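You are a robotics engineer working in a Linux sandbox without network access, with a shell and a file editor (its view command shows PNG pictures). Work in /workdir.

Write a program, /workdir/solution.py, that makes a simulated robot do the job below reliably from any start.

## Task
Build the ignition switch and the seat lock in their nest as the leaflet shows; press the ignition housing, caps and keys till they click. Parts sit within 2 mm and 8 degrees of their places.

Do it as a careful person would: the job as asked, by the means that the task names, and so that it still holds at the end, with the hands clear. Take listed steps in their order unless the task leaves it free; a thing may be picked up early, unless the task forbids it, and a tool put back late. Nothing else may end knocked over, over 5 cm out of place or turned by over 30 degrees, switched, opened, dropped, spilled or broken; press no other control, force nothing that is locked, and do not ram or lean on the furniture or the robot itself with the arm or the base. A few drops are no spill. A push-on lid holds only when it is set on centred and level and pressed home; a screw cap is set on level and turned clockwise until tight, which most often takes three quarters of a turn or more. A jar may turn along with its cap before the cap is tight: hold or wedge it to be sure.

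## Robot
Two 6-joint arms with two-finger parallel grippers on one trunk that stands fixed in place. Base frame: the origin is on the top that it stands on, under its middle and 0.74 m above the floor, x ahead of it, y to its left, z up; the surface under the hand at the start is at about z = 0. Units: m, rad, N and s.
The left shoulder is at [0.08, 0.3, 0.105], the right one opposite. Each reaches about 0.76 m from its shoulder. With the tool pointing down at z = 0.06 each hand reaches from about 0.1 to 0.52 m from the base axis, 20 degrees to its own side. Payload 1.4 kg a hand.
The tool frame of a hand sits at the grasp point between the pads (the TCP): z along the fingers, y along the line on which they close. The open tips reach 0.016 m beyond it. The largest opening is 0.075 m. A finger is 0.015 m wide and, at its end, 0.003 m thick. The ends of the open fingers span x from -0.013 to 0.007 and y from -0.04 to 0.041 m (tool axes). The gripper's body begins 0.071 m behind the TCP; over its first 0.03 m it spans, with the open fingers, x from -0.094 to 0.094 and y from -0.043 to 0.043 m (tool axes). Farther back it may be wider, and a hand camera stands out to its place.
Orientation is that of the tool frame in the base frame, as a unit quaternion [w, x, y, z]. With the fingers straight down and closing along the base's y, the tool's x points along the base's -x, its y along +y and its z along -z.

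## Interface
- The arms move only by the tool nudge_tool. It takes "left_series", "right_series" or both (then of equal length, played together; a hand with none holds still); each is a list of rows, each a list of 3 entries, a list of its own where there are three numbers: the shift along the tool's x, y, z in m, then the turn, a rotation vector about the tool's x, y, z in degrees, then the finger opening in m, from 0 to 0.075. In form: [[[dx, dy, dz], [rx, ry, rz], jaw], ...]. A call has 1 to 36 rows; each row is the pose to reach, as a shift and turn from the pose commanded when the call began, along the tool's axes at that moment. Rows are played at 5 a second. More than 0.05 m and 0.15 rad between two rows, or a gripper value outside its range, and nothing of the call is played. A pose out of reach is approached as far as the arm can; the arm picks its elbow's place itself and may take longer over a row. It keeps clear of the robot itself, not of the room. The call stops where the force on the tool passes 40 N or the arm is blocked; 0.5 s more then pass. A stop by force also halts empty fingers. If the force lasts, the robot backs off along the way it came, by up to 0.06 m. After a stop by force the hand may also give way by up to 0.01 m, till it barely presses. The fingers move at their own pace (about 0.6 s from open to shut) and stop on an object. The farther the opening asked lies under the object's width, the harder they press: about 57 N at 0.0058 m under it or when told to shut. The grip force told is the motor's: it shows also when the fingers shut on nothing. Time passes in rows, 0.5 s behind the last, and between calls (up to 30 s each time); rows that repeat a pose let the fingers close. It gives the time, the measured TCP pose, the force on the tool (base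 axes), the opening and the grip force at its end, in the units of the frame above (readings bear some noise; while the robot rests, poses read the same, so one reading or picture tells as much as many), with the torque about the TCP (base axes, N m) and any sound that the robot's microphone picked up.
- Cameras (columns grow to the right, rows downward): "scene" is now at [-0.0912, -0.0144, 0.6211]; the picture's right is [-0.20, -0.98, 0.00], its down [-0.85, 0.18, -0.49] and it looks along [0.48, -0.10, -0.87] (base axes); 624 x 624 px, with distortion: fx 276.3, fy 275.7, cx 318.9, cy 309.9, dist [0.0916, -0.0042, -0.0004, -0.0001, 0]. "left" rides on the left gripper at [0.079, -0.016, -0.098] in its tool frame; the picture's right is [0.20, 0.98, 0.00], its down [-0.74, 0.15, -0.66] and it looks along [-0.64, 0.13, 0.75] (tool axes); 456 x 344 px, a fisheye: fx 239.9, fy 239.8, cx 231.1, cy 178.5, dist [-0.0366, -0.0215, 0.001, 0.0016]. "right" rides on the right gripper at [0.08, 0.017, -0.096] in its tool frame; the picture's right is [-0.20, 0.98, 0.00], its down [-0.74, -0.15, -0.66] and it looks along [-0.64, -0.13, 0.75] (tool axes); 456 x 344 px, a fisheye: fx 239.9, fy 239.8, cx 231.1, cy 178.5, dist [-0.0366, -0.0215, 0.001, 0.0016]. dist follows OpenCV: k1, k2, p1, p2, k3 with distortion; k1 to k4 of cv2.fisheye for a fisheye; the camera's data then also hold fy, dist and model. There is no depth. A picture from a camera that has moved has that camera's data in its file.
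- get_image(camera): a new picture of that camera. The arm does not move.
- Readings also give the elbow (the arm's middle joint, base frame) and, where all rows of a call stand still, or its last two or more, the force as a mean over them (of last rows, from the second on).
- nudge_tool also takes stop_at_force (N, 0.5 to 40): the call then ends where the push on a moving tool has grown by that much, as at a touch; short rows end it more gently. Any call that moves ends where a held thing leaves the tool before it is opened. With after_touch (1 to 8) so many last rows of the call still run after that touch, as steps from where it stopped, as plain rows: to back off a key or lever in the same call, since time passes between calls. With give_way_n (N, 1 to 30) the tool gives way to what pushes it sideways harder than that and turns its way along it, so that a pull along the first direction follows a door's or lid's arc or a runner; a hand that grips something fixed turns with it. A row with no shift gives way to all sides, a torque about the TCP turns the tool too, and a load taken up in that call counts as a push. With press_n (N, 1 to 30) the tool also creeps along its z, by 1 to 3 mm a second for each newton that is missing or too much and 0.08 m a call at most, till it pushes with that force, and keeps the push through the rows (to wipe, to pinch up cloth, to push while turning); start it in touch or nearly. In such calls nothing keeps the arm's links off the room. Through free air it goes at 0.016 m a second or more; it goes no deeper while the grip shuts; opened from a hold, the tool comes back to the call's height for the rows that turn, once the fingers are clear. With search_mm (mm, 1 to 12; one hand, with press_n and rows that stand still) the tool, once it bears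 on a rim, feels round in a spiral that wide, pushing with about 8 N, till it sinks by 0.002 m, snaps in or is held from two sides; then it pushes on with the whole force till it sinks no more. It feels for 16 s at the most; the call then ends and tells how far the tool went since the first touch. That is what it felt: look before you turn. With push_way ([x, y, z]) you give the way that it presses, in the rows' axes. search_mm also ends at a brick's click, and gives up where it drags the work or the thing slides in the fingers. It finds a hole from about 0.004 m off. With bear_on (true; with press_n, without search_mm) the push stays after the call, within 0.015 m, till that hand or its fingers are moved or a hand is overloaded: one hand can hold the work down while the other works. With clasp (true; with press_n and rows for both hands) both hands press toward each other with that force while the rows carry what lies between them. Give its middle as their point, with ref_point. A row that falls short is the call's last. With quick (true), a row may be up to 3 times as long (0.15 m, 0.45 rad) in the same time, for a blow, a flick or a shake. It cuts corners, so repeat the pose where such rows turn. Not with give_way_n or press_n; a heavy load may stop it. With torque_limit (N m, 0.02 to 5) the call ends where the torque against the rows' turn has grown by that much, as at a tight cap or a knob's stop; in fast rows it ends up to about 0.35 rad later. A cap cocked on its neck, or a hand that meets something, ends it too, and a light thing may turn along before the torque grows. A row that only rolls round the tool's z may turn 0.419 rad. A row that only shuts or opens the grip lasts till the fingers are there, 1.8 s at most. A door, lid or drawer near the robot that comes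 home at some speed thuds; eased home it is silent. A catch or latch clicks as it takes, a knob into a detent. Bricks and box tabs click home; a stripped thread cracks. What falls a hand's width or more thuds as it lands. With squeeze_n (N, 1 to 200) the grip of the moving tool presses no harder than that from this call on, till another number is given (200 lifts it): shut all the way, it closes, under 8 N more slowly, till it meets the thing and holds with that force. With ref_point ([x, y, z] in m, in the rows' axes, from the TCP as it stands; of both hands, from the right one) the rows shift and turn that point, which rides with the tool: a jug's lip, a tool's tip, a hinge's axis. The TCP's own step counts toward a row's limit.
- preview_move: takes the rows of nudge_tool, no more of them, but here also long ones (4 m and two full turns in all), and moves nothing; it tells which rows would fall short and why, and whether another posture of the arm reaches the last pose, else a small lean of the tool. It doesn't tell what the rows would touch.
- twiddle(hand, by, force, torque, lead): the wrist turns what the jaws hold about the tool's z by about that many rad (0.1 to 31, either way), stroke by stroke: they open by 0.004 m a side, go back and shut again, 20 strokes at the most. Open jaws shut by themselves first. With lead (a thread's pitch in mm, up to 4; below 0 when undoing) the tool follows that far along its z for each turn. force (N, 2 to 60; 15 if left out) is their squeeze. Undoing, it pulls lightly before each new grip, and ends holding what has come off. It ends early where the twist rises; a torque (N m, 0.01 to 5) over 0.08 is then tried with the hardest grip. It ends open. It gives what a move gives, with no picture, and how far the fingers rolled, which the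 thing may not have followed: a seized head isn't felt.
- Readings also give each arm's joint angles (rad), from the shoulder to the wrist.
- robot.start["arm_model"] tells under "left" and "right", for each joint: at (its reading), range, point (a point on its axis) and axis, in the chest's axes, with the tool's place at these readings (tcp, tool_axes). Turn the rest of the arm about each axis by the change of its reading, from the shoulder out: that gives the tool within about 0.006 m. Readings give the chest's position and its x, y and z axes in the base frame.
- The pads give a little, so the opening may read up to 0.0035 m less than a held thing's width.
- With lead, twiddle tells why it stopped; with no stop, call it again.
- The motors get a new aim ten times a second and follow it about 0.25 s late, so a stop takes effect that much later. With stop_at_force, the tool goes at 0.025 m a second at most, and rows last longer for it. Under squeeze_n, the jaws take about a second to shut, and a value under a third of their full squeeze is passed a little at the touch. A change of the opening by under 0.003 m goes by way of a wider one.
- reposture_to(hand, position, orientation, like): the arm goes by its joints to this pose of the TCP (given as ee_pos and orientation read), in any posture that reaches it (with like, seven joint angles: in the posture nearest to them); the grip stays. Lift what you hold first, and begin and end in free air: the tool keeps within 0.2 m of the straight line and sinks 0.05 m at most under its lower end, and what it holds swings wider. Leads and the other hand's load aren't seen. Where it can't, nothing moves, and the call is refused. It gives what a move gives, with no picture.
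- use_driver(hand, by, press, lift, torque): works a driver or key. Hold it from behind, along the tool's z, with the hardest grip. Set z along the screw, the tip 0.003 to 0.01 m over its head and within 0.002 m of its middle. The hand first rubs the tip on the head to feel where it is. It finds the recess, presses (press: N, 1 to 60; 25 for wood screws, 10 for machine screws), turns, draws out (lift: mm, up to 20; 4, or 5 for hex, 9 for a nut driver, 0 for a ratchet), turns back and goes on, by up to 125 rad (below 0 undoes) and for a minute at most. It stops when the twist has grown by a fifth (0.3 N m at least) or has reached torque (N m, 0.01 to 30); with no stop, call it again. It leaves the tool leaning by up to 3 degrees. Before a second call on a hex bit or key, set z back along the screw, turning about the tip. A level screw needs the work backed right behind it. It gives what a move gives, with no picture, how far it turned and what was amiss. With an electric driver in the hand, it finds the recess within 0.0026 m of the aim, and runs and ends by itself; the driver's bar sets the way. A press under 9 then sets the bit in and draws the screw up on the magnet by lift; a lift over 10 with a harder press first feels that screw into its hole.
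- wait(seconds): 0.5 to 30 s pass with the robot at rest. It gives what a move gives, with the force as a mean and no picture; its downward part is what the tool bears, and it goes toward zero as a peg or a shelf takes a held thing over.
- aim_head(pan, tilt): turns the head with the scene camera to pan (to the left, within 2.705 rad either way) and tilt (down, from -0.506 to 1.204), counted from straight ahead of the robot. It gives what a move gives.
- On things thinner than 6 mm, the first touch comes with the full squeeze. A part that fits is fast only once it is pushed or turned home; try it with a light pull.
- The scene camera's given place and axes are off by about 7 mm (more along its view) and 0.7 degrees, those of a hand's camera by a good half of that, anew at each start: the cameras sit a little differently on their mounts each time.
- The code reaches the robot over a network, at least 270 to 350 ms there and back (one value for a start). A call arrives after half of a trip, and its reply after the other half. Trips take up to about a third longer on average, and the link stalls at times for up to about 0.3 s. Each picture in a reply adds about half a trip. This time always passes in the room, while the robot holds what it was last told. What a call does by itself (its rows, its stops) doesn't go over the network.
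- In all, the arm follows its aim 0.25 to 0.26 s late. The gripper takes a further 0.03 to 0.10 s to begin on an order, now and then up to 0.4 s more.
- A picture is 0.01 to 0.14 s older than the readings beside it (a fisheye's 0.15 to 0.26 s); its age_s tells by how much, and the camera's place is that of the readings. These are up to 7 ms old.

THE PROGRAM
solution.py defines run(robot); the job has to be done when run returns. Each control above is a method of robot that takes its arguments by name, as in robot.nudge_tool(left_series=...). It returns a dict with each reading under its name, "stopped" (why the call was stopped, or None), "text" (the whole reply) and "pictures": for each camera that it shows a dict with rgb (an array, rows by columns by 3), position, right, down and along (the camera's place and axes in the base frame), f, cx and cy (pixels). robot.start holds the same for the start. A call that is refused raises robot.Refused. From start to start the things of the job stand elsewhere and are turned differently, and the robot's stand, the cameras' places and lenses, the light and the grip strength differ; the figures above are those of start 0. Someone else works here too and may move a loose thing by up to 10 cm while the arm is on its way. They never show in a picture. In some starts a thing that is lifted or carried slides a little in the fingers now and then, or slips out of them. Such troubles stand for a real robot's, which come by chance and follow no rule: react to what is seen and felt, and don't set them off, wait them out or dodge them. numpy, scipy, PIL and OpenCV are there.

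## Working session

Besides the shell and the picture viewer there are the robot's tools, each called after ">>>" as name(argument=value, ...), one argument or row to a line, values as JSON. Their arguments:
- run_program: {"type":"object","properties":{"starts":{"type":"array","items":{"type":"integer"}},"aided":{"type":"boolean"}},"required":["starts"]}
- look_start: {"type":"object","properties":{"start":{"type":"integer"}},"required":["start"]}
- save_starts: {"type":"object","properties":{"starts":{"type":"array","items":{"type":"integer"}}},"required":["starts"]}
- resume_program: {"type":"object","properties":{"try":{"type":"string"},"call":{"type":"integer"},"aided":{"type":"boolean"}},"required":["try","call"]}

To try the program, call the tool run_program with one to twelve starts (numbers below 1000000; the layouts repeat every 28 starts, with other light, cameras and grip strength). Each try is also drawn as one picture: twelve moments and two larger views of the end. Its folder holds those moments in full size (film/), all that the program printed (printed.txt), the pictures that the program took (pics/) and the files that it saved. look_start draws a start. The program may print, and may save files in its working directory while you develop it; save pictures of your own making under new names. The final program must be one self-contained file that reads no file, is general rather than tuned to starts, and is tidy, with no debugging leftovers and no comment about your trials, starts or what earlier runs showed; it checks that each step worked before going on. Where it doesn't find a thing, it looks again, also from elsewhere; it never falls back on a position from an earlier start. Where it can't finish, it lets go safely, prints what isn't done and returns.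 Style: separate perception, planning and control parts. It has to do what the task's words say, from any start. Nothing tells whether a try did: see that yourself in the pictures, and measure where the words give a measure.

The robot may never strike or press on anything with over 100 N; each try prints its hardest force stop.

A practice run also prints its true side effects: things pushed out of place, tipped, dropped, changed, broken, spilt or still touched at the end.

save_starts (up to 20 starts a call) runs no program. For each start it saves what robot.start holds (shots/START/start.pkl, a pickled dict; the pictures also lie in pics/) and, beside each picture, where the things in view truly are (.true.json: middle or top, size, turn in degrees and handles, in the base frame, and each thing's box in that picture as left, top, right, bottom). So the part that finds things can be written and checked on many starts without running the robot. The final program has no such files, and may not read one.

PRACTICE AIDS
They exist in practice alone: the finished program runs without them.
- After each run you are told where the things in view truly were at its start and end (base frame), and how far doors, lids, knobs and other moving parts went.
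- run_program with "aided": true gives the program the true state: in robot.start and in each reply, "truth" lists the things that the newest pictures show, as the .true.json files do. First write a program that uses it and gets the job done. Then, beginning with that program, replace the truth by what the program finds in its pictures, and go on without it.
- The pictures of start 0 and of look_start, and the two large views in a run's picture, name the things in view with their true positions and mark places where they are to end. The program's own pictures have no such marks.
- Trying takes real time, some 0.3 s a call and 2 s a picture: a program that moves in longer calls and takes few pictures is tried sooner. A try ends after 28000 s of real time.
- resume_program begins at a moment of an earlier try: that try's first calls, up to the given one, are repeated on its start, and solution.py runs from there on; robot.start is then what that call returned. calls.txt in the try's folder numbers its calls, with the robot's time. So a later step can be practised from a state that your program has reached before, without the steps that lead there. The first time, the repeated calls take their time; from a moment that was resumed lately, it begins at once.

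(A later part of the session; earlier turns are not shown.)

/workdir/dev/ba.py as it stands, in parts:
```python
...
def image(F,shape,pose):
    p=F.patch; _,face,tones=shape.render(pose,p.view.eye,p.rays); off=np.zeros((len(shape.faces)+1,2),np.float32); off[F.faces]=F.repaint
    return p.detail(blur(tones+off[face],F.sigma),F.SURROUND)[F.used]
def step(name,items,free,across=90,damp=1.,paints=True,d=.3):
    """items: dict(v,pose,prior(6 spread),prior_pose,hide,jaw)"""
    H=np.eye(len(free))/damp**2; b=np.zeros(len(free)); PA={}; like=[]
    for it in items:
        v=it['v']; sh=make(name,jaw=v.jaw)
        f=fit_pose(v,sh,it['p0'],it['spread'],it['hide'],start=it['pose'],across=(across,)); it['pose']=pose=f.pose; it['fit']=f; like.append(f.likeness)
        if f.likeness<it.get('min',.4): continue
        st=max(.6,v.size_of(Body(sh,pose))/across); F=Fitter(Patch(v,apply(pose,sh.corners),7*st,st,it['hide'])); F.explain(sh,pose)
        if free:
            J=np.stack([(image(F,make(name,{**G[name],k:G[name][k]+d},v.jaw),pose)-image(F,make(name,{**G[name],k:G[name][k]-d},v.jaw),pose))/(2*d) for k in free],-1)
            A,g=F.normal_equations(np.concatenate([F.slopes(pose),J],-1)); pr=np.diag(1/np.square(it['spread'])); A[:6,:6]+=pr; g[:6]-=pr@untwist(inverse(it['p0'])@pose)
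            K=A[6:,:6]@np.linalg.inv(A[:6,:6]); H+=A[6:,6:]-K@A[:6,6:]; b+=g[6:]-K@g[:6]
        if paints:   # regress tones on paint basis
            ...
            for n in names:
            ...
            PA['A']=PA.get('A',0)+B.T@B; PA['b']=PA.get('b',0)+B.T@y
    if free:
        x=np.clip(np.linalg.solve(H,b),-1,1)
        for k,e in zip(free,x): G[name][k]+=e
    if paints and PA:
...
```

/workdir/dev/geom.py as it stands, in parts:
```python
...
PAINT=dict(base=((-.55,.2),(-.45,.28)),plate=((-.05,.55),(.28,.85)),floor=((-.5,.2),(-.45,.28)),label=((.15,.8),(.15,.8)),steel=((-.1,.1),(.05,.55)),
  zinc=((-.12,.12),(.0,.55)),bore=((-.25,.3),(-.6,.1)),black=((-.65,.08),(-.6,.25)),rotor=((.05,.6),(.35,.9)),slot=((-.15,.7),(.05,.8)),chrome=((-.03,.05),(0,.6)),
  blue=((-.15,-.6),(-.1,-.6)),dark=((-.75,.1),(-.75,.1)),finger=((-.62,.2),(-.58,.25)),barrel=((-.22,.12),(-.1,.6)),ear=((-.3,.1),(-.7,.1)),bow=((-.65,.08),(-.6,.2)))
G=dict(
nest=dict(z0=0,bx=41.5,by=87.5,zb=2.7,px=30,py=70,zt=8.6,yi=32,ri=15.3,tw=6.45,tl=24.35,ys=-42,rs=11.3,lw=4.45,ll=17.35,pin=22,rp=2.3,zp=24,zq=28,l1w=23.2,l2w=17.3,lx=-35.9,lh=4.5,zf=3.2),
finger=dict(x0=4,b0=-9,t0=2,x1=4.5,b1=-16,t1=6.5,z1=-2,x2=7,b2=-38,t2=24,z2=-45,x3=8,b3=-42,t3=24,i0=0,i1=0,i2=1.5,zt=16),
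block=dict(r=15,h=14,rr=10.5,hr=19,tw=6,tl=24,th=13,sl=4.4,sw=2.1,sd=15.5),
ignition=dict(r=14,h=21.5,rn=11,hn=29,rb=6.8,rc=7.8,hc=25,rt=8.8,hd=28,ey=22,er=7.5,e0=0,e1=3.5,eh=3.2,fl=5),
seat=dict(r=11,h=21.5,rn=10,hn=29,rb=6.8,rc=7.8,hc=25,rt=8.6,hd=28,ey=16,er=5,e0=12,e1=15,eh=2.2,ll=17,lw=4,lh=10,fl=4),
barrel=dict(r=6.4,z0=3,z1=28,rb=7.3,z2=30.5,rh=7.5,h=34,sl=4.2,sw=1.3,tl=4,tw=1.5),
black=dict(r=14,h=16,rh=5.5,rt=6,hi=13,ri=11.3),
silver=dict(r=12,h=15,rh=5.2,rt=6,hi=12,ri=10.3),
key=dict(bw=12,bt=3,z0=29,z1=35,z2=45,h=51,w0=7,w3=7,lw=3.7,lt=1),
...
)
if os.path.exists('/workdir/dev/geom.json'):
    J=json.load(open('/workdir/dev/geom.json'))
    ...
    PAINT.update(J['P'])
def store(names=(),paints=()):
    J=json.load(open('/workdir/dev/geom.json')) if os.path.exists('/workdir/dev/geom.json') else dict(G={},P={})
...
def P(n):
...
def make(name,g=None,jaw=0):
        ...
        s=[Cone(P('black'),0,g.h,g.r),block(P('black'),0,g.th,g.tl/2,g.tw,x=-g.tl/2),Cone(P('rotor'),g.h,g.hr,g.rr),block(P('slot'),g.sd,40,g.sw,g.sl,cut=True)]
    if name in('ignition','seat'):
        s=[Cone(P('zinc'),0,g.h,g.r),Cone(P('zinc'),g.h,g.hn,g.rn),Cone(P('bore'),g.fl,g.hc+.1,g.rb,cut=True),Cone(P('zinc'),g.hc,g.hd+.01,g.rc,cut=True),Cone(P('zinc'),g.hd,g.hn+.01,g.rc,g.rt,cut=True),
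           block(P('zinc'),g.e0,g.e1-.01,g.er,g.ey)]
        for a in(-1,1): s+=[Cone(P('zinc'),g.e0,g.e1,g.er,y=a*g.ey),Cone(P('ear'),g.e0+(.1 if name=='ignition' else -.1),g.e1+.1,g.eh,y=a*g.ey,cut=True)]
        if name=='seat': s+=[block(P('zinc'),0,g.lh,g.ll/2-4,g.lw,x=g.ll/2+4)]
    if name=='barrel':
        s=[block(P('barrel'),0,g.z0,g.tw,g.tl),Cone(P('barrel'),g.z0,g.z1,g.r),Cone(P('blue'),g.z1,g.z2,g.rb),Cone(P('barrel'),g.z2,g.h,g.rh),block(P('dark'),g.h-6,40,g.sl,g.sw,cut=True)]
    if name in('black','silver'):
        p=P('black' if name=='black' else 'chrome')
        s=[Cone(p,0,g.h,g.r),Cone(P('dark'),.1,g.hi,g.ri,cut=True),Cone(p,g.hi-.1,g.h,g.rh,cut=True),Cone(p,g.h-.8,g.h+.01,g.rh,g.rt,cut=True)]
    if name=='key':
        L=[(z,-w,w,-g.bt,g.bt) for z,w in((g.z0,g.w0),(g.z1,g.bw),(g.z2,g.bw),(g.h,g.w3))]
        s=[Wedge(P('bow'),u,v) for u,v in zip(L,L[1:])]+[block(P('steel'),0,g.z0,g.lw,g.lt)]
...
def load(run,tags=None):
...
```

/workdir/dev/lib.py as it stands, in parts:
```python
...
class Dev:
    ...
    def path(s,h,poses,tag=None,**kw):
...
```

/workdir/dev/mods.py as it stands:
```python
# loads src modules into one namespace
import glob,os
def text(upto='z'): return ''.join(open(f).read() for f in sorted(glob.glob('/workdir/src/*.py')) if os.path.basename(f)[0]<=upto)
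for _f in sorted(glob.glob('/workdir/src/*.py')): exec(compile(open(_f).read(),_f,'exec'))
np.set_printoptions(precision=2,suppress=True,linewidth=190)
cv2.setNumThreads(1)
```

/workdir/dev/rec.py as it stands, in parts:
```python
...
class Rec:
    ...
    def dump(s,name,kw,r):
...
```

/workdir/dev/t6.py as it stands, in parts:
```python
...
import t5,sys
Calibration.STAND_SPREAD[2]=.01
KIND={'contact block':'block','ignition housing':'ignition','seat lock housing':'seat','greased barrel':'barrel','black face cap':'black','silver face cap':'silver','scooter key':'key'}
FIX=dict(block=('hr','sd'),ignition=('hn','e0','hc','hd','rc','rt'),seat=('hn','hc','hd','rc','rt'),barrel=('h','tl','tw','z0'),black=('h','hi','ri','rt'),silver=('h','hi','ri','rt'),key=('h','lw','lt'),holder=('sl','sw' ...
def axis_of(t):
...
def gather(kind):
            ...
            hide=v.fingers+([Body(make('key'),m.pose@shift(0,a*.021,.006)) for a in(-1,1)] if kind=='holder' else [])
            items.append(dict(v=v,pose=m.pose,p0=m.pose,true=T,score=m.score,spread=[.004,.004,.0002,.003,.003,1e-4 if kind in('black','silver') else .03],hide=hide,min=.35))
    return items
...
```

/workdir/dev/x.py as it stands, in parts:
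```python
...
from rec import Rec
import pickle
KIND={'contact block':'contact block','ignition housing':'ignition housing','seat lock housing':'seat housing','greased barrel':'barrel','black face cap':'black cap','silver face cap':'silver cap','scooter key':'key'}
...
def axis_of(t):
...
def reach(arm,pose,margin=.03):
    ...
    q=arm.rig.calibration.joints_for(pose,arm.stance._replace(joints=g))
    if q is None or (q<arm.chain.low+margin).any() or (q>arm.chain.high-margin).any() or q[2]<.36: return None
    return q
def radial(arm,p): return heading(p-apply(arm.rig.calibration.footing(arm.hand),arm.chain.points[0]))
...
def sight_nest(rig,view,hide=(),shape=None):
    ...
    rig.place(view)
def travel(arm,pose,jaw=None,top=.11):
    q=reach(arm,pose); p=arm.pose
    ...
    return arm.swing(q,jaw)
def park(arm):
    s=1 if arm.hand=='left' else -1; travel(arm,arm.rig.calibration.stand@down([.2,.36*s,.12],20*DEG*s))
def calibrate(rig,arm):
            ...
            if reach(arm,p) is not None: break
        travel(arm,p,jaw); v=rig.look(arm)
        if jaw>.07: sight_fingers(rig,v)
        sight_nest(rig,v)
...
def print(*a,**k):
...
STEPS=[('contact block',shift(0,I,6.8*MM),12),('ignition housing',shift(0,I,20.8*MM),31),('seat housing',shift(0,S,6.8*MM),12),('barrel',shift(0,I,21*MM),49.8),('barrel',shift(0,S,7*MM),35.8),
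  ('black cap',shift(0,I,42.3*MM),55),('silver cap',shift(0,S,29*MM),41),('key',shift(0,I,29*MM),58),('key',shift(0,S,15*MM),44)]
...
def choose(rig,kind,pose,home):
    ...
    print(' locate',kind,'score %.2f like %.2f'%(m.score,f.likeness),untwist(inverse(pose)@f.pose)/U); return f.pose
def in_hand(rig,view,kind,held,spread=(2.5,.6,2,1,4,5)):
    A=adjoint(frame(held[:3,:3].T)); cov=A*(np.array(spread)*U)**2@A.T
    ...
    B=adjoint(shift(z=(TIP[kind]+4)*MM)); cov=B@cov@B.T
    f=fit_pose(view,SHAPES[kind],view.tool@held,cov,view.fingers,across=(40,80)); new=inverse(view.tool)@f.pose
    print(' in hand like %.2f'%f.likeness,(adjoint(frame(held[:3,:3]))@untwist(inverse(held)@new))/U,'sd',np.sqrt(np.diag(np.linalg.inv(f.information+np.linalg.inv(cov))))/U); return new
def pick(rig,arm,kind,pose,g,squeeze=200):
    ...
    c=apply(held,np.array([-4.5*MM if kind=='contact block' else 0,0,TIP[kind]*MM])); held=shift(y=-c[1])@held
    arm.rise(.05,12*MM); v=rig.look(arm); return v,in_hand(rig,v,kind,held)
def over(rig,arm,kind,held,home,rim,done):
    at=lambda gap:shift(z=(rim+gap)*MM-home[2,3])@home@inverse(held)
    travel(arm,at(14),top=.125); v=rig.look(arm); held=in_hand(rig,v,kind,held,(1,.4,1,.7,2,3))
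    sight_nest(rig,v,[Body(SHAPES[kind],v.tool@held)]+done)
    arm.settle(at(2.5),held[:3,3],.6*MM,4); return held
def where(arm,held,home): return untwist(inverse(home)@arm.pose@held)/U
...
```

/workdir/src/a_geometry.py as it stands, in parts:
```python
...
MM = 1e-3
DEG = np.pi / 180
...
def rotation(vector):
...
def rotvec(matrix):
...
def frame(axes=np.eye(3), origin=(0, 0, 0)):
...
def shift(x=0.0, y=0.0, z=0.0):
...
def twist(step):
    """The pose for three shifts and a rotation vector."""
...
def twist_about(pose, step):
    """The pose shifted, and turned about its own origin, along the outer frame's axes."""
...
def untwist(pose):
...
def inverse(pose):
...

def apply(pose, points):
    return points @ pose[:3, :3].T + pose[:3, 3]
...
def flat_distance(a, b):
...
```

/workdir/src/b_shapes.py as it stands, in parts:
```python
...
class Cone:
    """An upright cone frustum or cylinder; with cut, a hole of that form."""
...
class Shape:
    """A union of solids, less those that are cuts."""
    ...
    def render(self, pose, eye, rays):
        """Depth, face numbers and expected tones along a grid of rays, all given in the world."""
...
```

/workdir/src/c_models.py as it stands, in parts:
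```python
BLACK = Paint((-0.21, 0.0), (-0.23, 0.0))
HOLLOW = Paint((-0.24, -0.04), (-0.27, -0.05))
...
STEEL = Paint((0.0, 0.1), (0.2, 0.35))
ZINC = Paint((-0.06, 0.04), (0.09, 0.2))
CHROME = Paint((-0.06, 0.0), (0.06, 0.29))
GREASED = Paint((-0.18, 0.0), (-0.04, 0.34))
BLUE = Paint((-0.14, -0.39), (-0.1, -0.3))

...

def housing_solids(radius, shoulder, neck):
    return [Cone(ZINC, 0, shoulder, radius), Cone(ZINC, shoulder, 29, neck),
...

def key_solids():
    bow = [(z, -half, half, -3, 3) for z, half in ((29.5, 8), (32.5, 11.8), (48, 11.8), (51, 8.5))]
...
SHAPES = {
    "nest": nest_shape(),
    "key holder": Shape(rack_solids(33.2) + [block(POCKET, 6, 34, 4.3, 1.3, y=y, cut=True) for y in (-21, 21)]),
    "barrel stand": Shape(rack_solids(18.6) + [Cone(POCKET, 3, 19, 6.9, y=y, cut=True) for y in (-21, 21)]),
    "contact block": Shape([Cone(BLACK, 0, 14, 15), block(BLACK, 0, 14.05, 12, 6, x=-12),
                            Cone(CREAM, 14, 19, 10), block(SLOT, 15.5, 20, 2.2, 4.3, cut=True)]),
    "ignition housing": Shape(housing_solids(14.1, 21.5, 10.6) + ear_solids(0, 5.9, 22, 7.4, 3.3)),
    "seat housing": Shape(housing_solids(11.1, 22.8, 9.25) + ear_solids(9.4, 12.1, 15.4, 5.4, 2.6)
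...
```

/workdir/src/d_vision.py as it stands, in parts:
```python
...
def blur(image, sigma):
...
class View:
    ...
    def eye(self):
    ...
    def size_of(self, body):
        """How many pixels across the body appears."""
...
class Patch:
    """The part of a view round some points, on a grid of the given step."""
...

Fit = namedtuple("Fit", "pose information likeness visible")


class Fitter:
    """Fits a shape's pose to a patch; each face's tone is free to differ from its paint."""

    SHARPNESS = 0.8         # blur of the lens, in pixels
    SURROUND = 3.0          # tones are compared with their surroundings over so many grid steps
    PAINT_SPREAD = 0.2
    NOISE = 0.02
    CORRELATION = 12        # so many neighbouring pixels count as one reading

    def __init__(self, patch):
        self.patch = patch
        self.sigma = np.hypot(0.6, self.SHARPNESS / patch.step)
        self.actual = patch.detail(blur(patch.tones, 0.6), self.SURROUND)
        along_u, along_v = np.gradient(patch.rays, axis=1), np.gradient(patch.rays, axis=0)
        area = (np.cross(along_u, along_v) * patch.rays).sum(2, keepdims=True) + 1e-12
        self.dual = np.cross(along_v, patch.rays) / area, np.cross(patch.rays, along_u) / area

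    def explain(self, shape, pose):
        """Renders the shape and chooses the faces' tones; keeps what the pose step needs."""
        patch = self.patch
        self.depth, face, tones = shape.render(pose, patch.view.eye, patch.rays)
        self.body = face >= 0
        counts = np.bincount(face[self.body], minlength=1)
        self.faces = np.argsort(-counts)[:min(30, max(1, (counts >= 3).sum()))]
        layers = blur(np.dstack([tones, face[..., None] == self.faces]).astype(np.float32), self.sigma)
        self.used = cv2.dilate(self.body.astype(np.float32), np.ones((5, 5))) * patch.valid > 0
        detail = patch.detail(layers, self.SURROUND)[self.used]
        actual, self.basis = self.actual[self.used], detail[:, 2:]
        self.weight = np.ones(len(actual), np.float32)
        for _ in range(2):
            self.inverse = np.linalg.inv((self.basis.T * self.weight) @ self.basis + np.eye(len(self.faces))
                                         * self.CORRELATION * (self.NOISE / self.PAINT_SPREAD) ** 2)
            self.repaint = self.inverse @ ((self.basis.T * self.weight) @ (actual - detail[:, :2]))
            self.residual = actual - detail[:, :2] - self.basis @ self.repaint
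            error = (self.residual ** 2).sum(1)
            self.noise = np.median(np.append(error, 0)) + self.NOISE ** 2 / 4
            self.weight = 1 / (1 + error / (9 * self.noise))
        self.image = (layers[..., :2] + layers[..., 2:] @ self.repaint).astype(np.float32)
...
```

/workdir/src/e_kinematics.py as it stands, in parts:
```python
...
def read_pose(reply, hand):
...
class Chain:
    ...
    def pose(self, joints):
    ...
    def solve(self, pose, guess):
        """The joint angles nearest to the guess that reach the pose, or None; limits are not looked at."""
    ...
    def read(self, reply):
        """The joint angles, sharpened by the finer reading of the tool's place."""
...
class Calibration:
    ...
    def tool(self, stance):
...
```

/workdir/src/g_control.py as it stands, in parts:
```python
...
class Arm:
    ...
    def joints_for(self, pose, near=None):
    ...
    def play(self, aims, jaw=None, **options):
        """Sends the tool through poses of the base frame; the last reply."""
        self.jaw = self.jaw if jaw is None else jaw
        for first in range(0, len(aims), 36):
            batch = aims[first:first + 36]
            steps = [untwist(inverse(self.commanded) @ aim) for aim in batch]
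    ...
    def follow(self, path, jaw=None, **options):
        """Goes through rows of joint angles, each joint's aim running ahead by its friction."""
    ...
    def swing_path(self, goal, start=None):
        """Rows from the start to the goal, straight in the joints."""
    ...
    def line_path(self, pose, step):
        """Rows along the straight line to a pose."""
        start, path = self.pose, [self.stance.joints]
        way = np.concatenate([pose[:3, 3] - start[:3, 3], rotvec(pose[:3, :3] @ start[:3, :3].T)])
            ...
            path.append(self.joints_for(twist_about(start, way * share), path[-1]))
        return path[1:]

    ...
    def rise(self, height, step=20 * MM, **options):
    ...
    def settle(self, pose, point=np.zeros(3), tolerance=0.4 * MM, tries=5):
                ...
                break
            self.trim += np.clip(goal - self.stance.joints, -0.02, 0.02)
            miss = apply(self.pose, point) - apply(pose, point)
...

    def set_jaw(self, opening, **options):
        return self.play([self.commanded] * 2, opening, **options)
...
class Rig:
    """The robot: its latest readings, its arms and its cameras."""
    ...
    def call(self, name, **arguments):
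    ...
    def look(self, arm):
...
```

View /tmp/a.png

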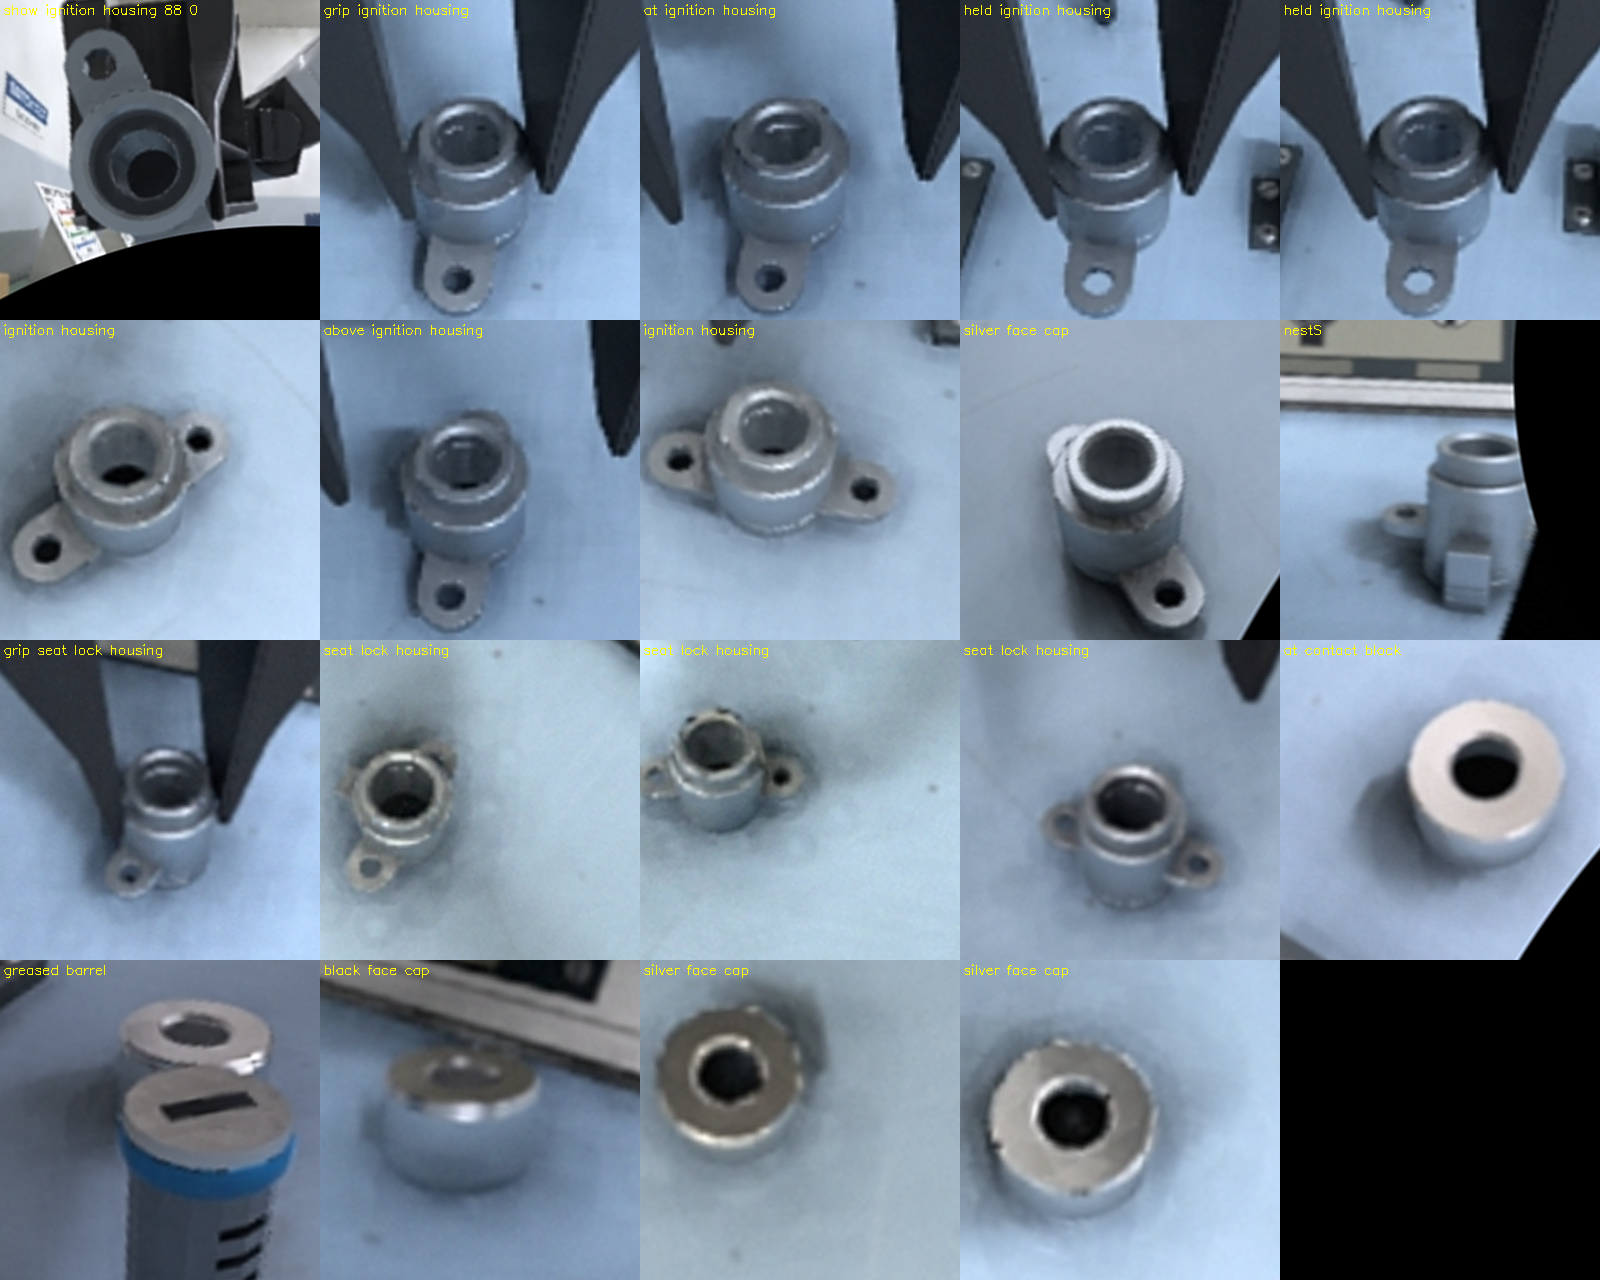

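```bash
cd /workdir; python - <<'EOF'
p='/workdir/src/d_vision.py'; s=open(p).read()
a=s.index('Fit = namedtuple')
s=s[:a]+'''Fit = namedtuple("Fit", "pose information likeness visible")


class Fitter:
    """Fits a shape's pose to a patch, in front of known bodies; each face's tone may differ from its paint."""

    SHARPNESS = 0.8         # blur of the lens, in pixels
    SURROUND = 3.0          # tones are compared with their surroundings over so many grid steps
    PAINT_SPREAD = 0.2
    SHEEN = 0.4             # how much a tone may vary across its face, against the paint's spread
    NOISE = 0.02
    CORRELATION = 12        # so many neighbouring pixels count as one reading

    def __init__(self, patch, backdrop=()):
        self.patch = patch
        self.sigma = np.hypot(0.6, self.SHARPNESS / patch.step)
        self.actual = patch.detail(blur(patch.tones, 0.6), self.SURROUND)
        along_u, along_v = np.gradient(patch.rays, axis=1), np.gradient(patch.rays, axis=0)
        area = (np.cross(along_u, along_v) * patch.rays).sum(2, keepdims=True) + 1e-12
        self.dual = np.cross(along_v, patch.rays) / area, np.cross(patch.rays, along_u) / area
        size = patch.valid.shape
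        self.far_depth, self.far_face = np.full(size, 9, np.float32), np.full(size, -1)
        self.far_tones = np.zeros((*size, 2), np.float32)
        for number, body in enumerate(backdrop, 1):
            depth, face, tones = body.shape.render(body.pose, patch.view.eye, patch.rays)
            nearer = depth < self.far_depth
            self.far_depth[nearer], self.far_tones[nearer] = depth[nearer], tones[nearer]
            self.far_face[nearer] = face[nearer] + 200 * number

    def _layers(self, face):
        """For each face that matters its mask, and for the larger ones two ramps across it."""
        counts = np.bincount(face[self.used] + 1, minlength=2)[1:]
        self.faces = np.argsort(-counts)[:min(30, max(1, (counts >= 3).sum()))]
        masks = (face[..., None] == self.faces).astype(np.float32)
        layers, large = [masks], masks[..., :max(1, min(12, (counts >= 30).sum()))]
        for ramp in np.indices(face.shape, np.float32)[..., None]:
            area = large.sum((0, 1)) + 1e-6
            ramp = (ramp - (ramp * large).sum((0, 1)) / area) * large
            layers.append(ramp * self.SHEEN / np.sqrt((ramp ** 2).sum((0, 1)) / area + 1))
        return np.dstack(layers)

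    def explain(self, shape, pose):
        """Renders the shape and chooses the faces' tones; keeps what the pose step needs."""
        patch = self.patch
        depth, face, tones = shape.render(pose, patch.view.eye, patch.rays)
        self.body = (face >= 0) & (depth < self.far_depth + 0.3 * MM)
        self.depth = np.where(self.body, depth, 9).astype(np.float32)
        self.used = cv2.dilate(self.body.astype(np.float32), np.ones((5, 5))) * patch.valid > 0
        tones = np.where(self.body[..., None], tones, self.far_tones)
        layers = blur(np.dstack([tones, self._layers(np.where(self.body, face, self.far_face))]), self.sigma)
        detail = patch.detail(layers, self.SURROUND)[self.used]
        actual, self.basis = self.actual[self.used], detail[:, 2:]
        stiffness = np.eye(self.basis.shape[1]) * self.CORRELATION * (self.NOISE / self.PAINT_SPREAD) ** 2
        self.weight = np.ones(len(actual), np.float32)
        for _ in range(2):
            self.inverse = np.linalg.inv((self.basis.T * self.weight) @ self.basis + stiffness)
            self.repaint = self.inverse @ ((self.basis.T * self.weight) @ (actual - detail[:, :2]))
            self.residual = actual - detail[:, :2] - self.basis @ self.repaint
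            error = (self.residual ** 2).sum(1)
            self.noise = np.median(np.append(error, 0)) + self.NOISE ** 2 / 4
            self.weight = 1 / (1 + error / (9 * self.noise))
        self.image = (layers[..., :2] + layers[..., 2:] @ self.repaint).astype(np.float32)
        behind = self.far_tones + (self.far_face[..., None] == self.faces) @ self.repaint[:len(self.faces)]
        self.behind = blur(behind.astype(np.float32), self.sigma)
        self.likeness = 1 - error.sum() / ((actual ** 2).sum() + 1e-6)

    def slopes(self, pose):
        """How the used pixels change with a twist of the pose in its own axes."""
        patch = self.patch
        depth = cv2.erode(self.depth, np.ones((5, 5)))[..., None]
        free = 1 - blur(self.body.astype(np.float32), self.sigma)[..., None]
        pull = sum((np.gradient(self.image, axis=axis) - free * np.gradient(self.behind, axis=axis))[..., None]
                   * (dual / depth)[:, :, None] for axis, dual in zip((1, 0), self.dual)) @ pose[:3, :3]
        points = apply(inverse(pose), patch.view.eye + patch.rays * np.minimum(depth, 1))
        slopes = -np.concatenate([pull, np.cross(points[:, :, None], pull)], -1)
        slopes = slopes.reshape(*depth.shape[:2], 12).astype(np.float32)
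        return patch.detail(slopes, self.SURROUND)[self.used].reshape(-1, 2, 6)

    def normal_equations(self, slopes):
        matrix, vector = 0, 0
        for channel in range(2):
            weighted = slopes[:, channel].T.astype(float) * self.weight
            coupling = weighted @ self.basis
            matrix += weighted @ slopes[:, channel] - coupling @ self.inverse @ coupling.T
            vector += weighted @ self.residual[:, channel]
        scale = 1 / (self.noise * self.CORRELATION)
        return matrix * scale, vector * scale


def fit_pose(view, shape, pose, spread, hiding=(), backdrop=(), start=None, across=(30, 70), rounds=4):
    """Refines a pose that is known to within spread (six numbers, or a covariance, in its own axes)."""
    prior = np.linalg.inv(spread if np.ndim(spread) == 2 else np.diag(np.square(spread)))
    found = pose if start is None else start
    for size in across:
        step = max(0.6, view.size_of(Body(shape, found)) / size)
        fitter = Fitter(Patch(view, apply(found, shape.corners), 7 * step, step, hiding), backdrop)
        for _ in range(rounds):
            fitter.explain(shape, found)
            matrix, vector = fitter.normal_equations(fitter.slopes(found))
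            change = np.linalg.solve(matrix + prior, vector - prior @ untwist(inverse(pose) @ found))
            found = found @ twist(change)
            if change @ (matrix + prior) @ change < 0.5:
                break
    visible = (fitter.body * fitter.patch.valid).sum() / (fitter.body.sum() + 1)
    return Fit(found, matrix, fitter.likeness, visible)
'''
open(p,'w').write(s)
p='/workdir/dev/geom.py'; s=open(p).read()
a=s.index("    if name in('ignition','seat'):"); b=s.index("    if name=='key':")
s=s[:a]+'''    if name in('ignition','seat'):
        z,e=P('zinc'),P('edge')
        s=[Cone(z,0,g.h-g.c1,g.r),Cone(e,g.h-g.c1,g.h-.02,g.r,g.r-g.c1),Cone(z,g.h-1,g.h,g.r-g.c1-.02),Cone(z,g.h,g.hn-g.c2,g.rn),Cone(e,g.hn-g.c2,g.hn-.02,g.rn,g.rn-g.c2),Cone(z,g.hn-1,g.hn,g.rn-g.c2-.02),
           Cone(P('bore'),g.fl,g.hn,g.rb,cut=True),Cone(P('lead'),g.hn-g.c4,g.hn+.01,g.rb,g.rb+g.c3,cut=True),block(z,g.e0,g.e1-.01,g.er,g.ey)]
        for a in(-1,1): s+=[Cone(z,g.e0,g.e1,g.er,y=a*g.ey),Cone(P('ear'),g.e0-.1,g.e1+.1,g.eh,y=a*g.ey,cut=True)]
        if name=='seat': s+=[block(z,0,g.lh,g.ll/2-4,g.lw,x=g.ll/2+4)]
    if name=='barrel':
        s=[block(P('barrel'),0,g.z0,g.tw,g.tl),Cone(P('barrel'),g.z0,g.z1,g.r),Cone(P('blue'),g.z1,g.z2,g.rb),Cone(P('head'),g.z2,g.h,g.rh),block(P('dark'),g.h-6,40,g.sl,g.sw,cut=True)]
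    if name in('black','silver'):
        p=P('black' if name=='black' else 'chrome'); e=P('blackedge' if name=='black' else 'chromeedge')
        s=[Cone(p,0,g.h-g.c1,g.r),Cone(e,g.h-g.c1,g.h-.02,g.r,g.r-g.c1),Cone(p,g.h-1,g.h,g.r-g.c1-.02),Cone(P('dark'),.1,g.hi,g.ri,cut=True),Cone(p,g.hi-.1,g.h,g.rh,cut=True),Cone(e,g.h-g.c2,g.h+.01,g.rh,g.rh+g.c2,cut=True)]
'''+s[b:]
s=s.replace("def store(","""for k,v in dict(edge=((.05,.1),(.2,.25)),lead=((0,.1),(0,.1)),head=((-.1,.1),(.05,.35)),blackedge=((-.2,0),(-.18,0)),chromeedge=((.1,.1),(.3,.3))).items(): PAINT.setdefault(k,v)
def store(""")
s=s.replace("ignition=dict(r=14,h=21.5,rn=11,hn=29,rb=6.8,rc=7.8,hc=25,rt=8.8,hd=28,","ignition=dict(r=14,h=21.5,rn=11,hn=29,rb=6.8,c1=1,c2=1,c3=1,c4=1.5,").replace("seat=dict(r=11,h=21.5,rn=10,hn=29,rb=6.8,rc=7.8,hc=25,rt=8.6,hd=28,","seat=dict(r=11,h=21.5,rn=10,hn=29,rb=6.8,c1=.8,c2=.7,c3=1,c4=1.5,")
s=s.replace("rh=5.5,rt=6,hi=13","rh=5.5,c1=1,c2=.8,hi=13").replace("rh=5.2,rt=6,hi=12","rh=5.2,c1=.8,c2=.8,hi=12")
open(p,'w').write(s)
import json; J=json.load(open('/workdir/dev/geom.json')); J['G']['barrel'].update(z2=32.6,rh=7.0); J['G']['ignition'].update(e1=5,rn=11,h=22,fl=.1); J['G']['seat'].update(rn=9.5,fl=4); J['P']['blue']=[[-.14,-.39],[-.1,-.3]]; J['P']['bow']=J['P']['black']; json.dump(J,open('/workdir/dev/geom.json','w'))
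p='/workdir/dev/t6.py'; s=open(p).read()
s=s.replace("ignition=('hn','e0','hc','hd','rc','rt'),seat=('hn','hc','hd','rc','rt')","ignition=('hn','e0','fl'),seat=('hn','fl')").replace("'ri','rt'","'ri'").replace("Calibration.STAND_SPREAD[2]=.01\n","")
s=s.replace("[.004,.004,.0002,.003,.003,","[.004,.004,.0007,.006,.006,").replace("d=.5,","d=.35,")
open(p,'w').write(s)
p='/workdir/dev/ba.py'; s=open(p).read()
s=s.replace("off[F.faces]=F.repaint","off[F.faces]=F.repaint[:len(F.faces)]").replace("for k,e in zip(free,x): G[name][k]+=e","for k,e in zip(free,x): G[name][k]=max(G[name][k]+e,.4)")
open(p,'w').write(s)
EOF
cd dev; (time OMP_NUM_THREADS=1 python t6.py ignition black barrel > /tmp/o1.txt 2>&1 &  OMP_NUM_THREADS=1 python t6.py seat silver > /tmp/o2.txt 2>&1; wait); cut -c1-260 /tmp/o1.txt /tmp/o2.txt
```

```text
ignition 18 [0.45 0.51 0.51 0.52 0.54 0.55 0.55 0.58 0.58 0.61 0.61 0.61 0.63 0.67 0.68 0.69 0.7  0.73]
ignition like 0.786 
ignition like 0.800 r=14.07 h=22.00 rn=10.74 rb=6.99 c1=0.89 c2=0.81 c3=0.84 c4=1.62 ey=22.01 er=7.33 e1=5.02 eh=3.36
ignition like 0.807 r=14.05 h=22.09 rn=10.66 rb=7.09 c1=0.86 c2=0.74 c3=0.77 c4=1.60 ey=22.02 er=7.32 e1=5.02 eh=3.36
ignition like 0.807 r=14.04 h=22.16 rn=10.61 rb=7.17 c1=0.82 c2=0.70 c3=0.73 c4=1.58 ey=22.02 er=7.32 e1=5.04 eh=3.36
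ignition like 0.805 r=14.03 h=22.23 rn=10.58 rb=7.21 c1=0.80 c2=0.67 c3=0.70 c4=1.54 ey=22.02 er=7.32 e1=5.05 eh=3.36
{'bore': [[-0.12, -0.01], [-0.19, -0.04]], 'ear': [[-0.21, -0.03], [-0.26, -0.04]], 'edge': [[-0.12, 0.03], [0.32, 0.28]], 'lead': [[0.15, 0.21], [0.28, 0.5]], 'zinc': [[0.02, 0.06], [0.15, 0.22]]}
err [ 0.202   0.4425 -0.0283 -0.014  -0.0982 -0.334 ] [0.8131 1.2946 0.5869 0.2019 0.3833 0.4095]
black 24 [0.66 0.68 0.71 0.72 0.72 0.72 0.73 0.73 0.73 0.73 0.74 0.74 0.74 0.75 0.75 0.76 0.76 0.76 0.76 0.77 0.78 0.8  0.81 0.83]
black like 0.871 
black like 0.867 r=14.05 rh=5.84 c1=1.02 c2=0.49
black like 0.871 r=14.14 rh=5.88 c1=1.04 c2=0.40
black like 0.868 r=14.21 rh=5.89 c1=1.09 c2=0.40
black like 0.868 r=14.25 rh=5.92 c1=1.15 c2=0.43
{'black': [[-0.22, -0.0], [-0.25, 0.02]], 'blackedge': [[-0.23, 0.01], [-0.23, 0.02]], 'dark': [[-0.29, -0.02], [-0.28, -0.02]]}
err [-0.3802  0.2735 -0.5122 -0.0162  0.1136 -0.    ] [1.1951 0.7757 0.3823 0.1513 0.1083 0.0001]
barrel 45 [0.54 0.65 0.65 0.67 0.69 0.7  0.71 0.72 0.72 0.72 0.73 0.73 0.75 0.76 0.76 0.78 0.8  0.8  0.81 0.81 0.84 0.84 0.85 0.85 0.85 0.86 0.86 0.86 0.86 0.87 0.88 0.88 0.89
 0.89 0.89 0.9  0.9  0.91 0.91 0.91 0.91 0.91 0.91 0.92 0.92]
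barrel like 0.906 
barrel like 0.905 r=6.17 z1=29.33 rb=7.42 z2=32.46 rh=6.84 sl=4.03 sw=1.27
barrel like 0.917 r=6.19 z1=29.40 rb=7.46 z2=32.39 rh=6.75 sl=4.03 sw=1.28
barrel like 0.917 r=6.20 z1=29.45 rb=7.51 z2=32.31 rh=6.67 sl=4.02 sw=1.27
barrel like 0.919 r=6.21 z1=29.49 rb=7.54 z2=32.30 rh=6.61 sl=4.03 sw=1.27
{'barrel': [[-0.17, -0.0], [-0.04, 0.36]], 'blue': [[-0.15, -0.44], [-0.07, -0.12]], 'dark': [[-0.33, 0.01], [-0.39, -0.06]], 'head': [[0.11, -0.05], [-0.06, 0.33]]}
err [-0.19   -0.3381 -0.2258 -0.0167  0.0121 -0.0421] [1.2557 1.2177 0.5575 0.4297 0.2593 1.0335]
seat 24 [0.6  0.61 0.61 0.63 0.64 0.64 0.65 0.67 0.67 0.67 0.68 0.68 0.68 0.69 0.69 0.69 0.69 0.69 0.7  0.71 0.71 0.72 0.78 0.8 ]
seat like 0.764 
seat like 0.791 r=11.03 h=22.86 rn=9.33 rb=6.92 c1=0.74 c2=0.65 c3=0.67 c4=1.48 ey=15.42 er=5.36 e0=9.44 e1=11.98 eh=2.61 ll=17.10 lw=3.99 lh=12.35
seat like 0.795 r=11.00 h=22.96 rn=9.26 rb=6.96 c1=0.74 c2=0.66 c3=0.71 c4=1.29 ey=15.41 er=5.35 e0=9.48 e1=11.89 eh=2.60 ll=17.09 lw=3.99 lh=12.22
seat like 0.803 r=10.98 h=23.03 rn=9.20 rb=7.00 c1=0.69 c2=0.58 c3=0.62 c4=1.19 ey=15.41 er=5.34 e0=9.39 e1=11.82 eh=2.60 ll=17.06 lw=3.97 lh=12.23
seat like 0.797 r=10.96 h=23.09 rn=9.16 rb=7.03 c1=0.68 c2=0.57 c3=0.53 c4=1.09 ey=15.39 er=5.36 e0=9.36 e1=11.74 eh=2.60 ll=17.08 lw=3.97 lh=12.22
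{'bore': [[-0.18, -0.01], [-0.22, -0.03]], 'ear': [[-0.14, 0.02], [-0.26, -0.04]], 'edge': [[-0.1, 0.05], [0.28, 0.25]], 'lead': [[0.14, 0.22], [0.27, 0.44]], 'zinc': [[-0.01, 0.03], [0.05, 0.16]]}
err [-0.2638 -0.1983  0.5662  0.095   0.1123 -0.1608] [0.5517 0.7171 0.8004 0.2388 0.2018 0.4075]
silver 23 [0.35 0.39 0.47 0.47 0.48 0.53 0.6  0.63 0.66 0.68 0.71 0.72 0.74 0.76 0.77 0.79 0.8  0.81 0.82 0.82 0.84 0.86 0.86]
silver like 0.725 
silver like 0.733 r=12.12 rh=5.46 c1=0.81 c2=0.48
silver like 0.734 r=12.18 rh=5.54 c1=0.83 c2=0.40
silver like 0.727 r=12.22 rh=5.56 c1=0.84 c2=0.40
silver like 0.735 r=12.25 rh=5.59 c1=0.86 c2=0.40
{'chrome': [[-0.06, -0.0], [-0.04, 0.21]], 'chromeedge': [[-0.17, 0.02], [0.38, 0.45]], 'dark': [[-0.35, -0.15], [-0.3, -0.1]]}
err [ 0.2593 -0.2438  0.7414 -0.0027 -0.0028 -0.    ] [0.8614 0.5454 0.8668 0.2323 0.2842 0.0001]
real	2m28.124s
user	2m18.206s
sys	0m1.520s
```

```bash
cd /workdir; python - <<'EOF'
p='/workdir/src/c_models.py'; s=open(p).read()
s=s.replace('''ZINC = Paint((-0.06, 0.04), (0.09, 0.2))
CHROME = Paint((-0.06, 0.0), (0.06, 0.29))
GREASED = Paint((-0.18, 0.0), (-0.04, 0.34))
BLUE = Paint((-0.14, -0.39), (-0.1, -0.3))''','''ZINC = Paint((0.0, 0.04), (0.1, 0.19))
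BORE = Paint((-0.15, 0.0), (-0.2, -0.03))
GLINT = Paint((-0.08, 0.05), (0.28, 0.3))
CHROME = Paint((-0.06, 0.0), (0.02, 0.25))
GREASED = Paint((-0.17, 0.0), (-0.05, 0.34))
BLUE = Paint((-0.15, -0.44), (-0.08, -0.2))''')
a=s.index('def housing_solids'); b=s.index('def key_solids')
s=s[:a]+'''def bevelled(paint, edge, z0, z1, radius, bevel):
    """A cylinder whose upper edge is broken."""
    return [Cone(paint, z0, z1 - bevel, radius), Cone(edge, z1 - bevel, z1 - 0.02, radius, radius - bevel),
            Cone(paint, z1 - 1, z1, radius - bevel - 0.02)]


def housing_solids(radius, shoulder, neck):
    return bevelled(ZINC, GLINT, 0, shoulder, radius, 0.8) + bevelled(ZINC, GLINT, shoulder, 29, neck, 0.7) + [
        Cone(BORE, 2, 29, 7, cut=True), Cone(GLINT, 27.5, 29.01, 7, 7.75, cut=True)]


def ear_solids(z0, z1, reach, radius, hole):
    return [block(ZINC, z0, z1 - 0.01, radius, reach)] + [
        solid for y in (-reach, reach)
        for solid in (Cone(ZINC, z0, z1, radius, y=y), Cone(HOLLOW, z0 - 0.1, z1 + 0.1, hole, y=y, cut=True))]


def cap_solids(paint, edge, radius, height, hole):
    return bevelled(paint, edge, 0, height, radius, 0.9) + [
        Cone(HOLLOW, -0.1, height - 3, radius - 2.6, cut=True), Cone(paint, height - 3.1, height, hole, cut=True),
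        Cone(edge, height - 0.5, height + 0.01, hole, hole + 0.5, cut=True)]


'''+s[b:]
a=s.index('    "ignition housing"')
s=s[:a]+'''    "ignition housing": Shape(housing_solids(14.05, 22, 10.7) + ear_solids(0, 5, 22, 7.3, 3.35)),
    "seat housing": Shape(housing_solids(11, 23, 9.25) + ear_solids(9.4, 11.9, 15.4, 5.35, 2.6)
                          + [block(ZINC, 0, 12.2, 4.5, 4, x=12.5)]),
    "barrel": Shape([block(GREASED, 0, 3, 1.5, 4), Cone(GREASED, 3, 29.4, 6.2), Cone(BLUE, 29.4, 32.4, 7.5),
                     Cone(GREASED, 32.4, 34, 6.7), block(HOLLOW, 28, 35, 4, 1.27, cut=True)]),
    "black cap": Shape(cap_solids(BLACK, BLACK, 14.1, 16, 5.85)),
    "silver cap": Shape(cap_solids(CHROME, GLINT, 12.1, 15, 5.45)),
    "key": Shape(key_solids()),
}
'''
open(p,'w').write(s)
p='/workdir/src/g_control.py'; s=open(p).read()
s=s.replace('''        self.jaw = self.jaw if jaw is None else jaw
        for first''','''        self.jaw = self.jaw if jaw is None else jaw
        aims = [pose for a, b in zip([self.commanded] + aims, aims) for pose in between(a, b, 45 * MM, 0.14)]
        for first''')
a=s.index('        start, path = self.pose'); b=s.index('        return path[1:]')
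s=s[:a]+'''        path = [self.stance.joints]
        for stop in between(self.pose, pose, step, self.ROW[1]):
            path.append(self.joints_for(stop, path[-1]))
'''+s[b:]
s=s.replace('''    def set_jaw(''','''    def relax(self):
        """Takes the aim back to where the tool is, so that it no longer presses."""
        reply = self.rig.reply
        self.commanded, self.trim = read_pose(reply, self.hand), np.zeros(6)
        return self.rig.call("reposture_to", hand=self.hand, position=list(reply[f"{self.hand}_ee_pos"]),
                             orientation=list(reply[f"{self.hand}_orientation"]),
                             like=list(reply[f"{self.hand}_joint angles"]))

    def set_jaw(''')
s=s.replace("self.trim += np.clip(goal - self.stance.joints, -0.02, 0.02)","self.trim += 0.5 * np.clip(goal - self.stance.joints, -0.02, 0.02)")
open(p,'w').write(s)
p='/workdir/src/a_geometry.py'; s=open(p).read()
s=s.replace('''def apply(''','''def between(start, end, length, angle):
    """Poses along the straight way to the end, no farther apart than the length and the angle."""
    way = np.concatenate([end[:3, 3] - start[:3, 3], rotvec(end[:3, :3] @ start[:3, :3].T)])
    count = int(max(np.linalg.norm(way[:3]) / length, np.linalg.norm(way[3:]) / angle)) + 1
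    return [twist_about(start, way * i / count) for i in range(1, count)] + [end]


def apply(''')
open(p,'w').write(s)
p='/workdir/dev/x.py'; s=open(p).read()
a=s.index('def travel('); b=s.index('def park(')
s=s[:a]+'''def lifted(arm,pose,top):
    hi=pose.copy(); hi[2,3]=max(top,pose[2,3]); r=radial(arm,pose[:3,3])
    for lean in range(0,40,4):
        q=reach(arm,frame(rotation(np.array([np.sin(r),-np.cos(r),0])*lean*DEG)@hi[:3,:3],hi[:3,3]),.02)
        if q is not None: return q
def travel(arm,pose,jaw=None,top=.11):
    q=reach(arm,pose,0); p=arm.pose; path=[arm.stance.joints]
    if flat_distance(p,pose)>.03:
        for w in (lifted(arm,p,top),lifted(arm,pose,top)):
            if w is not None: path+=arm.swing_path(w,path[-1])
    return arm.follow(path[1:]+arm.swing_path(q,path[-1])+[q],jaw)
'''+s[b:]
s=s.replace("def in_hand(rig,view,kind,held,spread=(2.5,.6,2,1,4,5)):","def in_hand(rig,view,kind,held,spread=(2.5,.6,2,.7,2,6),back=()):").replace("cov,view.fingers,across=(40,80)); new","cov,view.fingers,back,across=(40,80)); new")
s=s.replace('''v=rig.look(arm); held=in_hand(rig,v,kind,held,(1,.4,1,.7,2,3))
    sight_nest(rig,v,[Body(SHAPES[kind],v.tool@held)]+done)''','''v=rig.look(arm)
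    sight_nest(rig,v,[Body(SHAPES[kind],v.tool@held)]+done); held=in_hand(rig,v,kind,held,(.7,.3,.7,.5,1,2),[Body(SHAPES['nest'],np.eye(4))]+done)''')
s=s.replace("or q[2]<.36","or q[2]<.42")
s=s.replace("    arm.rise(.05,12*MM); v=","    arm.rise(.035,12*MM); v=")
open(p,'w').write(s)
EOF
cat > dev/feas.py <<'EOF'
from x import *
class R: pass
for s in range(28):
    r=R(); r.start=pickle.load(open(f'/workdir/shots/{s}/start.pkl','rb')); T=json.load(open(f'/workdir/shots/{s}/pics/000_scene.true.json'))['things']; rig=Rig(r)
    key=max([t['centre'] for t in T if t['name']=='scooter key'],key=lambda c:c[1]); C=rig.calibration; C.stand=inverse(shift(key[0]-.035,key[1]+.229,0))
    parts=[(KIND[t['name']],C.stand@axis_of(t)) for t in T if t['name'] in KIND]; out=[]
    for kind,home,rim in STEPS:
        opts=[(choose(rig,kind,p,home),j) for j,(k,p) in enumerate(parts) if k==kind]; n=len(opts); opts=[o for o in opts if o[0]]
        if not opts: out.append('  --- ' if n else '  ??? '); continue
        (c,arm,g,h),j=min(opts,key=lambda o:o[0][0]); parts.pop(j); out.append('%s%5.2f'%(arm.hand[0],c))
    print(s,' '.join(out))
EOF
sed -i 's/^import pickle$/import pickle,json/' dev/x.py; cd dev; time OMP_NUM_THREADS=1 python feas.py
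```

```text
0   ---  l 0.32 r 0.01 r 0.04 r 0.14 r 0.00 r 0.00 r 0.10 r 0.06
1   ---  l 0.03 l 0.60 l 0.11 l 0.59 l 0.13 r 0.00 r 0.12 r 0.08
2   ---  l 0.01 r 0.12 l 0.02 l 0.02 r 0.00 l 0.00 r 0.18 r 0.15
3   ---  r 0.04 r 0.36 l 0.07 l 0.62 r 0.03 l 0.62 r 0.12 r 0.08
4 l 0.44 l 0.18 l 0.60 r 0.08 l 0.60 r 0.00 r 0.00 r 0.12 r 0.08
5 r 0.10 r 0.05 r 0.14 r 0.22 l 2.19 r 0.00 r 0.00 r 0.10 r 0.06
6 l 0.65 l 0.00 r 0.25 l 0.12 l 0.29 l 0.50 r 0.06 r 2.22 r 0.16
7 l 0.40 r 0.01 r 0.31 l 0.09 l 0.87 l 0.07 r 0.00 r 0.12 r 0.08
8 l 0.16 l 0.03 r 0.45 l 0.02 r 0.05 l 0.00 l 0.00 r 2.23 r 0.16
9   ---  l 0.04 l 0.65 l 0.01 l 0.15 l 0.00 r 0.00 r 1.17 r 0.12
10 l 0.65 l 0.17 l 0.14 l 0.03 l 0.06 r 1.00 l 0.00 r 2.22 r 0.16
11   ---  r 0.10 r 0.42 r 0.04 r 0.03 r 0.00 r 0.00 r 0.12 r 0.08
12 l 0.18 l 0.04 l 0.75 l 0.05 l 0.16 l 0.00 r 0.00 r 0.18 r 0.15
13 l 1.46 r 0.09 r 0.21 l 0.02 l 0.17 l 0.00 r 0.00 r 1.17 r 0.12
14 l 0.16 l 0.02 l 0.16 l 0.02 l 0.06 l 0.00 r 0.21   ---  r 1.21
15 l 0.51 l 0.18 r 0.10 l 0.00 l 0.02 r 0.00 l 0.00 r 0.18 r 0.15
16   ---  l 0.02 r 0.37 r 0.07 r 0.47 l 0.08 r 0.00 r 0.12 r 0.08
17 r 0.36 l 0.11 l 0.63 l 0.01 l 0.15 l 0.00 r 0.00 r 1.17 r 0.12
18 l 0.37 l 0.11 r 0.04 l 0.13 l 0.37 l 0.00 l 0.13 r 1.17 r 0.12
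19 l 0.72 l 0.01 l 0.02 l 0.01   ???  l 0.00 l 0.79 l 2.23 r 2.29
20 l 0.80 l 0.04 l 0.93 r 0.02 r 0.16 r 0.00 r 0.00 r 0.12 r 0.08
21 l 0.62 r 0.01 r 0.18 l 0.08 l 2.06 l 0.15 r 0.08 r 0.12 r 0.08
22 l 0.47 l 0.01 l 0.61 l 0.02 l 0.11 l 0.09 l 0.00   ---  r 1.21
23 l 0.22 l 0.19 r 0.02 l 0.02 r 0.06 l 0.00 l 0.13 r 1.17 r 0.12
24 l 0.07 l 0.15 r 0.04 l 0.02 l 0.37 l 0.00 r 0.00 r 0.15 r 0.11
25   ---  r 0.61 r 0.63 l 0.17 l 0.17 l 0.00 r 0.00 r 1.17 r 0.12
26 r 1.26 r 0.61 r 0.00 l 0.00 l 0.16 l 0.00 r 0.00 r 1.17 r 0.12
27 l 0.84 l 0.09 r 0.75 l 0.00 l 0.10 l 0.00 r 0.00 r 2.22 r 0.16
real	6m49.627s
user	6m38.259s
sys	0m0.471s
```

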